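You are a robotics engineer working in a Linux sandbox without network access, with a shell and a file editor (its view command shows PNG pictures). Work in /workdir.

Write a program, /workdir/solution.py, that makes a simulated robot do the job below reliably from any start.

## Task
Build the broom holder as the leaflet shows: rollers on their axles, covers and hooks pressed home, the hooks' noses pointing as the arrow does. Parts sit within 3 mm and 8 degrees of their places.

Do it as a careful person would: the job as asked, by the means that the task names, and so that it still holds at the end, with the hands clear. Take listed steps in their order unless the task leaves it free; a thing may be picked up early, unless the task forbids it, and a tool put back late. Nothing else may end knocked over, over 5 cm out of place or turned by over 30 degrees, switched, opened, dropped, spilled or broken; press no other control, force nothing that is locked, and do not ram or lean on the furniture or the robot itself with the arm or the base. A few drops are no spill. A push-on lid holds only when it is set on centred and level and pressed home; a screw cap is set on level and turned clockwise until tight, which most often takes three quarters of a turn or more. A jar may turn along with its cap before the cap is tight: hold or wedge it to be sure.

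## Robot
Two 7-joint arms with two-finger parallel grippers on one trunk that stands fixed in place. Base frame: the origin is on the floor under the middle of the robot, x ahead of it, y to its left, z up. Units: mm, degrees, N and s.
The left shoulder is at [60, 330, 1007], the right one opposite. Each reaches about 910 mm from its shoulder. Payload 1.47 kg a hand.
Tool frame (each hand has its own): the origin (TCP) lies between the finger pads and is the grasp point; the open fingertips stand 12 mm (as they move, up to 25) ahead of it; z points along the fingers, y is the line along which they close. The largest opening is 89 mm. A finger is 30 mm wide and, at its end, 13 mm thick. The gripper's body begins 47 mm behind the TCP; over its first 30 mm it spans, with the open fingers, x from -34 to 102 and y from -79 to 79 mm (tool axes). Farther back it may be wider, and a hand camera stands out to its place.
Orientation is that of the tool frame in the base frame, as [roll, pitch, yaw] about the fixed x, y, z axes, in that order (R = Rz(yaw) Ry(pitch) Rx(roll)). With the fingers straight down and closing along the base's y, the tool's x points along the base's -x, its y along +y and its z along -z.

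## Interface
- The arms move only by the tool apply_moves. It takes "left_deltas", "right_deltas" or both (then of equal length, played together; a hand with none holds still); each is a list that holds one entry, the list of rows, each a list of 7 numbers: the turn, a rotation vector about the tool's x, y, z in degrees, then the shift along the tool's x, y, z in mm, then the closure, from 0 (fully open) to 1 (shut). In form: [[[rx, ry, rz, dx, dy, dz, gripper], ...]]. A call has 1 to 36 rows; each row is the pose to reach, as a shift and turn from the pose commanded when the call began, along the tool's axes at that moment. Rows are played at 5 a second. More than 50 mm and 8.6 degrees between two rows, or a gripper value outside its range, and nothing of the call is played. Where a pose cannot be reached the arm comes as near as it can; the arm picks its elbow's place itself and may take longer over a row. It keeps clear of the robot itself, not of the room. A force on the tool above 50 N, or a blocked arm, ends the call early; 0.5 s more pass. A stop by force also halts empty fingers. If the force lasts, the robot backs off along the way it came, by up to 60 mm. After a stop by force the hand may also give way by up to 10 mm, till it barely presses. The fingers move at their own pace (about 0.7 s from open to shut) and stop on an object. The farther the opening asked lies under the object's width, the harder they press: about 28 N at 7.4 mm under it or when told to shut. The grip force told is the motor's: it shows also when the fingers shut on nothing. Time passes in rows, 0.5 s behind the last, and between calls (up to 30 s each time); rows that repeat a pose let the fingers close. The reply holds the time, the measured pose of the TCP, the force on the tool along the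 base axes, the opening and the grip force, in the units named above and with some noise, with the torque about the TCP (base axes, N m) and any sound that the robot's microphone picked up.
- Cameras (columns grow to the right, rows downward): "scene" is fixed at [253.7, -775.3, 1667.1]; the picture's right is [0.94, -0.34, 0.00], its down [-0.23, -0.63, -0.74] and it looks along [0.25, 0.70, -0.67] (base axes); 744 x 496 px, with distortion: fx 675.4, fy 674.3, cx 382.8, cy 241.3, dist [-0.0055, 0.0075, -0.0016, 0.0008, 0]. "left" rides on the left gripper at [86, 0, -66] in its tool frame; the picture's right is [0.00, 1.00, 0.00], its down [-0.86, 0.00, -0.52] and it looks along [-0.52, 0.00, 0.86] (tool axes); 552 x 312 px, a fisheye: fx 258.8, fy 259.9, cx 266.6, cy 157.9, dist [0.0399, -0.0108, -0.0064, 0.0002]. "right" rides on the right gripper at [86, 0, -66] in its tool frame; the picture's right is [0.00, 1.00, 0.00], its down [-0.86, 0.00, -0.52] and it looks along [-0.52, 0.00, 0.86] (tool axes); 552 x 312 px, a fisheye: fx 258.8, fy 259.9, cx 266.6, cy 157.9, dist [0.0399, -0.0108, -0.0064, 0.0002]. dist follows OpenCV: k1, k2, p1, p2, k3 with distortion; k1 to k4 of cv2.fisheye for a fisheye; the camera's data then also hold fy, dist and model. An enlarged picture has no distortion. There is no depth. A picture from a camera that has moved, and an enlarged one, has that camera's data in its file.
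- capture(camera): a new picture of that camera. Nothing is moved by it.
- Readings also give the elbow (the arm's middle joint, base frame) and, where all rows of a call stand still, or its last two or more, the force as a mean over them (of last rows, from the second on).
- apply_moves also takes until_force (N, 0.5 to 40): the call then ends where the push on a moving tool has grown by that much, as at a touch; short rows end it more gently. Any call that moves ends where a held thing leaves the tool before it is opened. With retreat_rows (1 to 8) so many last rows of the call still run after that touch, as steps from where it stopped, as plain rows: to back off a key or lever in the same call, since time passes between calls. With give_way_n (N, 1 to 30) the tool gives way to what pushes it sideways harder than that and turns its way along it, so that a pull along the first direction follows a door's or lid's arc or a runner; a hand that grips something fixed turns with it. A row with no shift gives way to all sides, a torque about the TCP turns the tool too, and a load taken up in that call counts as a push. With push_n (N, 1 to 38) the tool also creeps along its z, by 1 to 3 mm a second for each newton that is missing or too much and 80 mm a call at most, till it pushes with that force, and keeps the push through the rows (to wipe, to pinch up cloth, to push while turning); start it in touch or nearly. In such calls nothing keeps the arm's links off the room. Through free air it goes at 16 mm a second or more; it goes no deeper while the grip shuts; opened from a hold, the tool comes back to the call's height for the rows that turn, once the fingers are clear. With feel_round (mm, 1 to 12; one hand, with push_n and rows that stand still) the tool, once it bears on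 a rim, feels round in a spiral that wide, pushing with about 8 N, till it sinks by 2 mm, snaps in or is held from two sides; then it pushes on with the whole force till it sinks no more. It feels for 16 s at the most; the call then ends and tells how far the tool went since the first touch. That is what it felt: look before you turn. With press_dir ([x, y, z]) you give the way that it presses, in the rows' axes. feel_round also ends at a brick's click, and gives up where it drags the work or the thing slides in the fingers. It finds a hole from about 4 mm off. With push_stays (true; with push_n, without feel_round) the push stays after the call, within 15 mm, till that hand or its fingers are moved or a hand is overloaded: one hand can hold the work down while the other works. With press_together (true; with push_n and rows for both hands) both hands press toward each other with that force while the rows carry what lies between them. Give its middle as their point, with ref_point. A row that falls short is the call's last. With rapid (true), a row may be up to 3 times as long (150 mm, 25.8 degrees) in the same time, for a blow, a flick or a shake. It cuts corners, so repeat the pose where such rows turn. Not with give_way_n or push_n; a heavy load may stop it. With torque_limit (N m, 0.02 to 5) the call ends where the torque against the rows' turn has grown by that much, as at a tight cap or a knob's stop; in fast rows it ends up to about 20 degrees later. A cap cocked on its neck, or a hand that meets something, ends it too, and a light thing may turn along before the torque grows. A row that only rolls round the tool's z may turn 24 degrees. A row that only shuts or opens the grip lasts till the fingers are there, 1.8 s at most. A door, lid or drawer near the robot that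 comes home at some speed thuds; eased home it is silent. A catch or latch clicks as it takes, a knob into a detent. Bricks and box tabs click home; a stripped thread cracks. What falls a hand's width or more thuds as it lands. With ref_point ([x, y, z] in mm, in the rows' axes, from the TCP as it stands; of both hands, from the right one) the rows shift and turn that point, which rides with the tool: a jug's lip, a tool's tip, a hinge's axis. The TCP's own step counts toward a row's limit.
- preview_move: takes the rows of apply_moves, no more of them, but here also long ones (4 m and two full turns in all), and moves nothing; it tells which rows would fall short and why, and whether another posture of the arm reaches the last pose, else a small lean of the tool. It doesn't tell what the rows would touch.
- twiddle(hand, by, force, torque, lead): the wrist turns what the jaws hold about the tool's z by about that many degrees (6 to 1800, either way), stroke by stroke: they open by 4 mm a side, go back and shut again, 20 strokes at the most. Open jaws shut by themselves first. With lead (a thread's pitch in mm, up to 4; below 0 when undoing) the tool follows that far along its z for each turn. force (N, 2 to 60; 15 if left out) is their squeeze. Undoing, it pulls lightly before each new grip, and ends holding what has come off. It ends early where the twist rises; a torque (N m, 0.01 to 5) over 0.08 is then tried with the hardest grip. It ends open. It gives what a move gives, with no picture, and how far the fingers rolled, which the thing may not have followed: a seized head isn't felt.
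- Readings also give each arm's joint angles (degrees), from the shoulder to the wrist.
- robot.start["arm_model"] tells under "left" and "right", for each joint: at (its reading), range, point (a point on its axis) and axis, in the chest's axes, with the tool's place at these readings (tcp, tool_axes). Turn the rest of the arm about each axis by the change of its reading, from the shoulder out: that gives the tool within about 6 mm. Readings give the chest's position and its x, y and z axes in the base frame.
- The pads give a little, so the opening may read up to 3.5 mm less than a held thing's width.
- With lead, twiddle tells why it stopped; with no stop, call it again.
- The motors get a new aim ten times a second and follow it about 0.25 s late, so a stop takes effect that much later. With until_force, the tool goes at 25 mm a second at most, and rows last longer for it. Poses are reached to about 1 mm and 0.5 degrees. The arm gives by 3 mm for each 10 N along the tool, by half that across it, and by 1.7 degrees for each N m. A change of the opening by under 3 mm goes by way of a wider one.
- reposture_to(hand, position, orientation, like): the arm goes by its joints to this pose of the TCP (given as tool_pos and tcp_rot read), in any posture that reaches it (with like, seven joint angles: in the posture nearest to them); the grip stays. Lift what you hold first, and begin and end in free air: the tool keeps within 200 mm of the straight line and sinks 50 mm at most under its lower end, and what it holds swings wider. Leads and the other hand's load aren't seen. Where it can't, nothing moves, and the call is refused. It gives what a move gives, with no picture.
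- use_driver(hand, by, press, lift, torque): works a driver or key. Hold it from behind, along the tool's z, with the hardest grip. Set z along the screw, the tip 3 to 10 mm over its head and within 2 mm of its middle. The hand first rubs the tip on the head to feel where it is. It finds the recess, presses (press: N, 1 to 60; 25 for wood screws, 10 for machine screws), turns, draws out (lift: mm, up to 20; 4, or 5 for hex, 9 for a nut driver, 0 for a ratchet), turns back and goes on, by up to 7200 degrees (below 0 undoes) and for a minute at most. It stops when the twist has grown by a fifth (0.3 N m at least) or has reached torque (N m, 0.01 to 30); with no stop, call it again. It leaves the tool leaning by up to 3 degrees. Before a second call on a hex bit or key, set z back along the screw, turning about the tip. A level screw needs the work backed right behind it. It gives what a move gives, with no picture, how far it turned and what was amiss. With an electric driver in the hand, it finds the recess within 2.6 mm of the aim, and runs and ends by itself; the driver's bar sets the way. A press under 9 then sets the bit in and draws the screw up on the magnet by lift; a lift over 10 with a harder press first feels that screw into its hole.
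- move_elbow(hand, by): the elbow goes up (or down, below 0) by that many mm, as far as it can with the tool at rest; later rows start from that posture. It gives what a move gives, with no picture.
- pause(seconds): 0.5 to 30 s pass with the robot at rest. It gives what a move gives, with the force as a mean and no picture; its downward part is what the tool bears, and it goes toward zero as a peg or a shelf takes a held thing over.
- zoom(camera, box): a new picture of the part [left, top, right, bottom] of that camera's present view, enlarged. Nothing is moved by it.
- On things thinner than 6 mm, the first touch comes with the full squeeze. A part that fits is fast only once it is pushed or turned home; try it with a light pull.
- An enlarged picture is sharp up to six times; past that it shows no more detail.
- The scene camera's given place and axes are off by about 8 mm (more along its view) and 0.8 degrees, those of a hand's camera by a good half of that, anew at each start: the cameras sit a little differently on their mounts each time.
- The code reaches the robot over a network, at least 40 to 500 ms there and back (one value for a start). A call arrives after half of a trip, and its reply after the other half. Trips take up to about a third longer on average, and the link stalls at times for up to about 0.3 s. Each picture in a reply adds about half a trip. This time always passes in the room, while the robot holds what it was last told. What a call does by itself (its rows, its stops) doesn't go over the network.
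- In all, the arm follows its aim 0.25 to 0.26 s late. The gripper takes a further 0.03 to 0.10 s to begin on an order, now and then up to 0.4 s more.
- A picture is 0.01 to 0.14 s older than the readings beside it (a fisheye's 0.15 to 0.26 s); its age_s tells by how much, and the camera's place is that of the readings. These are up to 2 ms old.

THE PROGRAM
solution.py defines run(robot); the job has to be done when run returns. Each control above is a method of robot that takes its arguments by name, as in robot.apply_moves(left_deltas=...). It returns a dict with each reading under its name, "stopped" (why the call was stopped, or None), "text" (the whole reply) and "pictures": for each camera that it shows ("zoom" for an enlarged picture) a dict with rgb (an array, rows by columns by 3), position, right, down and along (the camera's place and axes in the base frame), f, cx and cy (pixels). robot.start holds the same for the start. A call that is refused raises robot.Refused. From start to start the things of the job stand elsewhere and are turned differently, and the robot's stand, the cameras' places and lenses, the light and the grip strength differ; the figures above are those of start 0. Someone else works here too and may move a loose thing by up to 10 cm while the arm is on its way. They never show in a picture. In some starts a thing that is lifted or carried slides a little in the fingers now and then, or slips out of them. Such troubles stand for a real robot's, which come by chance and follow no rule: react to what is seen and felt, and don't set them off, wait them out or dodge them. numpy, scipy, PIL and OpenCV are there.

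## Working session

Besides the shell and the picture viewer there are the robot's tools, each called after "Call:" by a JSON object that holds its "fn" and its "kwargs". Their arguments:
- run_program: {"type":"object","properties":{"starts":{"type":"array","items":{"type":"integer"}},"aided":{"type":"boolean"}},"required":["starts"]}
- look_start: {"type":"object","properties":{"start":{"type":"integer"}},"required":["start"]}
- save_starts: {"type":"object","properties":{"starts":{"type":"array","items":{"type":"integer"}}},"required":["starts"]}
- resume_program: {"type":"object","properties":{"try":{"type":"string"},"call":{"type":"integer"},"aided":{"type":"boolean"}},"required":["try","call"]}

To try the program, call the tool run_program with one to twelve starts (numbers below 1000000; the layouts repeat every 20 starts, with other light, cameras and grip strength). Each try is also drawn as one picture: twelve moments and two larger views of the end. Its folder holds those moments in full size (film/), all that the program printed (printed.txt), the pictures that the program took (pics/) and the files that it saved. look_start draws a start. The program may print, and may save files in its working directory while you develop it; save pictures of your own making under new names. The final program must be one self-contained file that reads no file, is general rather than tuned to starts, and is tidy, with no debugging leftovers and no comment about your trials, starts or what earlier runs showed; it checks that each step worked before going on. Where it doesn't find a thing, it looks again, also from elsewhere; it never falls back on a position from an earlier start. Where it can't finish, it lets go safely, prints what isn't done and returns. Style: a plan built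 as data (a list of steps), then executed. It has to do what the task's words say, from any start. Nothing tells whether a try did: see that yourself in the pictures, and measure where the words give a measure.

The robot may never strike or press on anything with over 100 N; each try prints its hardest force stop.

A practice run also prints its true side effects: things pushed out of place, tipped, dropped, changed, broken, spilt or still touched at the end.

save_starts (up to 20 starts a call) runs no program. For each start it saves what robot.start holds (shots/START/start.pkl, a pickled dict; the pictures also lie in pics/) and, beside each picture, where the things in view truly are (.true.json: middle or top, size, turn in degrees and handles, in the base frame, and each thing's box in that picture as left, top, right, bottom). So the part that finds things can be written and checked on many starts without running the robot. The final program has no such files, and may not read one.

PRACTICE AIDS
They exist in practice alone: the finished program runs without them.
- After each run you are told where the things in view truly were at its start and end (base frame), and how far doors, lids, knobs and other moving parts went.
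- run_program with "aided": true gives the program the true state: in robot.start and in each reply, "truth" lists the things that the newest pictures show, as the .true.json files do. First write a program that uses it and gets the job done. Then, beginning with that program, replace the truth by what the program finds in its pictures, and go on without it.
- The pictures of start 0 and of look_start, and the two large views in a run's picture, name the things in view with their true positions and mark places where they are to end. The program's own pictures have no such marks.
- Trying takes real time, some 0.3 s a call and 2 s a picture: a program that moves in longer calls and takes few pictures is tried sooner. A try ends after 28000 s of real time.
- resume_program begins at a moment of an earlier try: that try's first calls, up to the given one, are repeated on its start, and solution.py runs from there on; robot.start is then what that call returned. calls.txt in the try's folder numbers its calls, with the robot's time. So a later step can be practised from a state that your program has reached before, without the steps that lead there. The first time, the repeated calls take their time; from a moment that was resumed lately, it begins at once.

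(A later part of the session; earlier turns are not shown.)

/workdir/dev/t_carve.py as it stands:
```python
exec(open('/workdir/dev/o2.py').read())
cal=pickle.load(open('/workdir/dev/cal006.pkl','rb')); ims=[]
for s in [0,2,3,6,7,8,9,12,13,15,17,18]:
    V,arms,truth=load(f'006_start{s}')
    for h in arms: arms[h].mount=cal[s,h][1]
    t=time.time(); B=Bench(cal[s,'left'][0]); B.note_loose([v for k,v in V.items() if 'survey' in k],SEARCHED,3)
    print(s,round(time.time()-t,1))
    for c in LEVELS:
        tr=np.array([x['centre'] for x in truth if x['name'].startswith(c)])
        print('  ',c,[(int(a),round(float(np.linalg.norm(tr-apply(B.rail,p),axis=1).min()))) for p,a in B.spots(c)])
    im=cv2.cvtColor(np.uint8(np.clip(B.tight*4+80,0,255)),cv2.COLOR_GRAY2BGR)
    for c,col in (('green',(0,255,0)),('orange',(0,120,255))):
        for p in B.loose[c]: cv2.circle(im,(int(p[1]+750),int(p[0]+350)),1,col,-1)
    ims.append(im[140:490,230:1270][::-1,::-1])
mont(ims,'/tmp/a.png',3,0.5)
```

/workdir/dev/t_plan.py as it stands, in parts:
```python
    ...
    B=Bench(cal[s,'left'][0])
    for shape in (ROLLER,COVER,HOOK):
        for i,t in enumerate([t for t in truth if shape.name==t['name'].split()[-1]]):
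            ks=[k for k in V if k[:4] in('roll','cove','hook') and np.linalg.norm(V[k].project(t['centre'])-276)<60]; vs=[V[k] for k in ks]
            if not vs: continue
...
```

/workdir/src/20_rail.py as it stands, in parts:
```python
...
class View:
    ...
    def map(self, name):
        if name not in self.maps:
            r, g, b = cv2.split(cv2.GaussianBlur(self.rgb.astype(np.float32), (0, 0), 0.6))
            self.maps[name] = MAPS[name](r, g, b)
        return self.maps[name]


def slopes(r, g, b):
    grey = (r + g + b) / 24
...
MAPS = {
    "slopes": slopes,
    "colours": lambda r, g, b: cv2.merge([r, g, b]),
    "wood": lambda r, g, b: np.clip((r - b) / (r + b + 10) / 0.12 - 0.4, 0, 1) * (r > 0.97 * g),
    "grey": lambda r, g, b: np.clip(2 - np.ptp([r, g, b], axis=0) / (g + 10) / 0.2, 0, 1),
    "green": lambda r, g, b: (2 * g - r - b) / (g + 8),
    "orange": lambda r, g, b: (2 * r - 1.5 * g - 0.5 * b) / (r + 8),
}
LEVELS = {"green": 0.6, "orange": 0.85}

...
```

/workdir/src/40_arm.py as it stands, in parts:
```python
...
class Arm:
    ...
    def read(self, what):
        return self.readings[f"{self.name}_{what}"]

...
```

View /tmp/a.png

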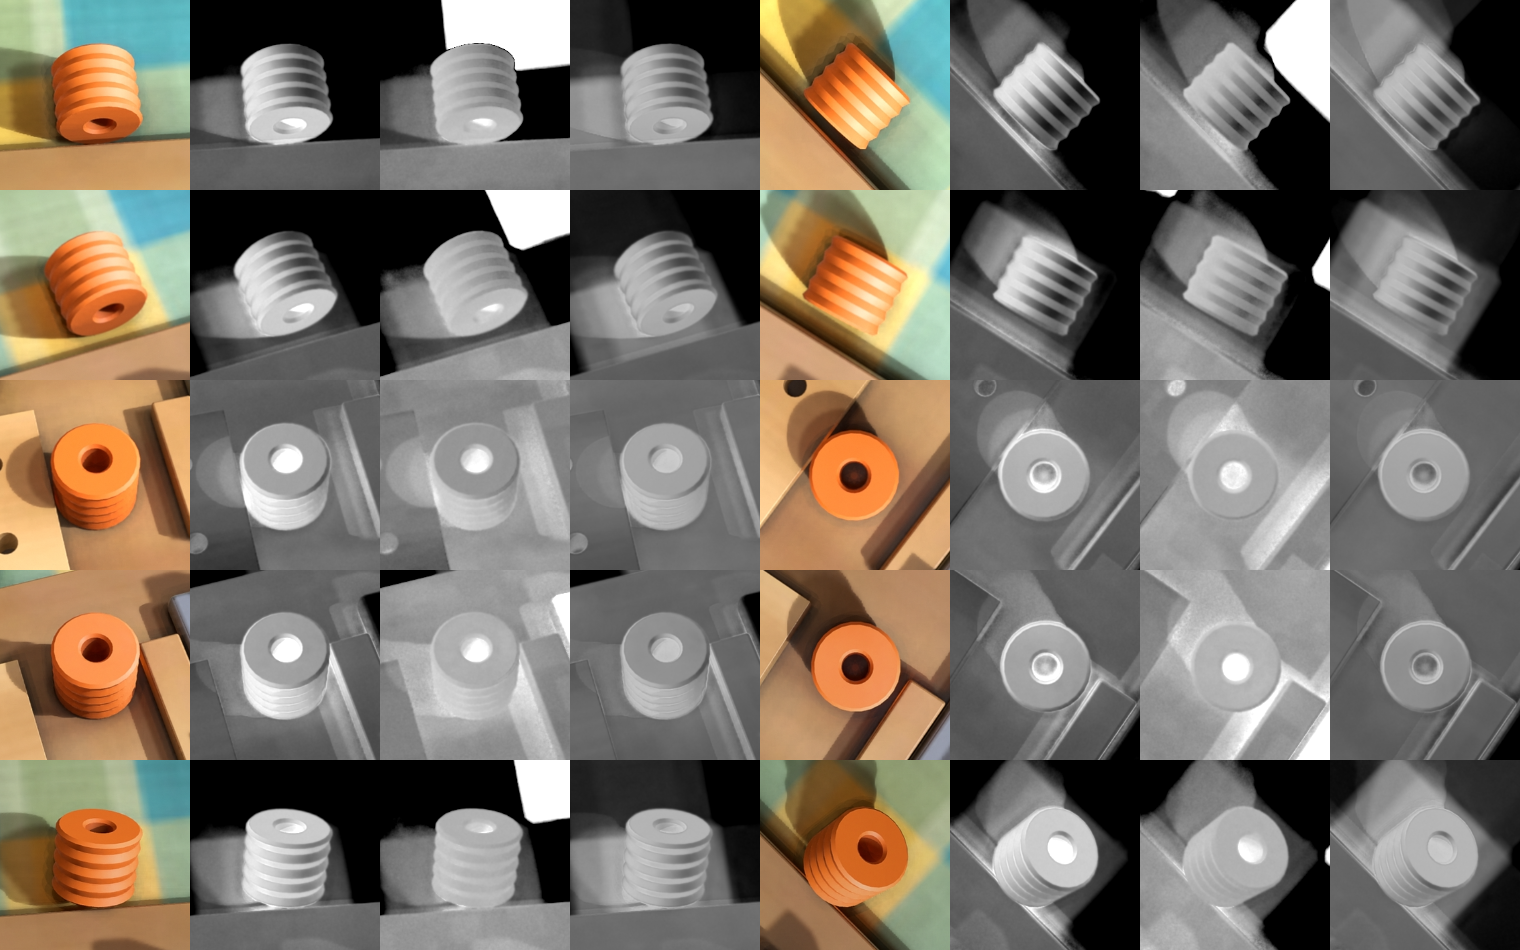

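```bash
cd /workdir; python - <<'E'
s=open('/workdir/src/20_rail.py').read()
s=s.replace('''lambda r, g, b: (2 * r - 1.5 * g - 0.5 * b) / (r + 8)''','''lambda r, g, b: 2.6 * (r - g) / (r + 35)''')
s=s.replace('''            self.maps[name] = MAPS[name](r, g, b)
''','''            self.maps[name] = MAPS[name](r, g, b)
            if name == "orange":    # bridges the glare on a roller's ribs
                kernel = cv2.getStructuringElement(cv2.MORPH_ELLIPSE, (2 * int(self.f / 120) + 1,) * 2)
                self.maps[name] = cv2.morphologyEx(self.maps[name], cv2.MORPH_CLOSE, kernel)
''')
s=s.replace('"orange": 0.85}','"orange": 0.8}')
open('/workdir/src/20_rail.py','w').write(s)
s=open('/workdir/dev/t_plan.py').read()
s=s.replace("for shape in (ROLLER,COVER,HOOK):","for shape in [x for x in (ROLLER,COVER,HOOK) if x.name in os.environ.get('K','roller cover hook')]:").replace("-276)<60]; vs","-276)<60]; ks=[k for k in ks if k.startswith(shape.name)]; vs")
open('/workdir/dev/t_plan.py','w').write(s)
E
export K=roller; cp dev/fits0.pkl /tmp/f0; cp dev/fits9.pkl /tmp/f9; python dev/t_plan.py 0 2 3 6 7 8 > /tmp/o1.txt & python dev/t_plan.py 9 12 13 15 17 18 > /tmp/o2.txt; wait; cat /tmp/o1.txt /tmp/o2.txt; python dev/t_carve.py | grep orange
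```

```text
load 2.920581817626953
0 roller 2 [0.99] 0.07 [ 0.13 -0.46  0.14] tilt 1 0 low 0.1 0.4
0 roller 3 [0.86] 0.24 [-0.61  0.4  -0.  ] tilt 2 0 low -0.4 0.5
2 roller 3 [0.88] 0.22 [-0.35 -0.12 -0.18] tilt 179 0 low 0.1 0.6
2 roller 3 [0.85] 0.26 [-0.42 -0.11 -0.55] tilt 147 32 low -0.2 0.5
3 roller 2 [0.98] 0.08 [ 0.14 -0.47  0.45] tilt 1 0 low 0.1 0.3
3 roller 2 [0.97] 0.11 [ 0.48 -0.68  0.9 ] tilt 179 0 low 0.2 0.4
6 roller 3 [0.8, 0.57, 0.46] 0.2 [-0.32  0.14 -0.21] tilt 179 0 low -0.3 0.6
6 roller 3 [0.91] 0.16 [-0.05 -0.41  0.08] tilt 2 0 low 0.0 0.6
7 roller 3 [0.94] 0.14 [-0.08 -0.02  0.04] tilt 1 0 low -0.4 0.6
7 roller 2 [0.62, 0.43, 0.21] 0.41 [-0.27 -0.19  1.62] tilt 33 90 low -2.5 0.4
8 roller 2 [0.92] 0.15 [ 0.07 -0.21  0.63] tilt 0 0 low 0.5 0.4
8 roller 3 [0.77, 0.49, 0.28] 0.28 [-0.15  0.08  0.63] tilt 90 90 low -1.1 0.8
load 2.8283398151397705
9 roller 3 [0.9] 0.2 [ 0.05 -0.32 -0.48] tilt 178 0 low -1.5 0.6
9 roller 3 [0.88] 0.25 [ 0.09 -0.61 -0.19] tilt 29 29 low -1.3 0.5
12 roller 3 [0.9] 0.21 [-0.17 -0.4   0.06] tilt 179 0 low -0.2 0.5
12 roller 3 [0.9] 0.21 [-0.37 -0.54 -0.02] tilt 2 0 low -0.5 0.7
13 roller 2 [0.99, 0.99] 0.05 [-0.02 -0.24  0.27] tilt 1 0 low -0.3 0.5
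13 roller 3 [0.93, 0.56, 0.53] 0.14 [-0.   -0.26  0.  ] tilt 179 0 low -0.7 0.8
15 roller 3 [0.88, 0.49] 0.23 [-0.31 -0.29  0.04] tilt 3 0 low -0.8 0.7
15 roller 3 [0.91, 0.56] 0.19 [-0.08 -0.13 -0.52] tilt 1 0 low -1.4 0.6
17 roller 2 [1.0, 1.0] 0.04 [-0.07  0.08  0.09] tilt 1 0 low -0.2 0.4
17 roller 2 [0.99] 0.05 [ 0.01 -0.31  0.13] tilt 179 0 low -0.5 0.4
18 roller 3 [0.94, 0.53] 0.14 [ 0.1  -0.2  -0.26] tilt 179 0 low -0.7 0.6
18 roller 3 [0.9] 0.17 [-0.04 -0.12 -0.16] tilt 1 0 low -0.3 0.5
   orange [(1363, 4), (1162, 8)]
   orange [(922, 7), (1270, 4)]
   orange [(1411, 8), (937, 5)]
   orange [(668, 6), (1213, 4)]
   orange [(1351, 12), (910, 3)]
   orange [(740, 6), (892, 4)]
   orange [(964, 7), (1153, 8)]
   orange [(913, 7), (991, 6)]
   orange [(1030, 8), (913, 11)]
   orange [(991, 6), (874, 4)]
   orange [(1426, 11), (1000, 10)]
   orange [(901, 4), (1114, 8)]
```

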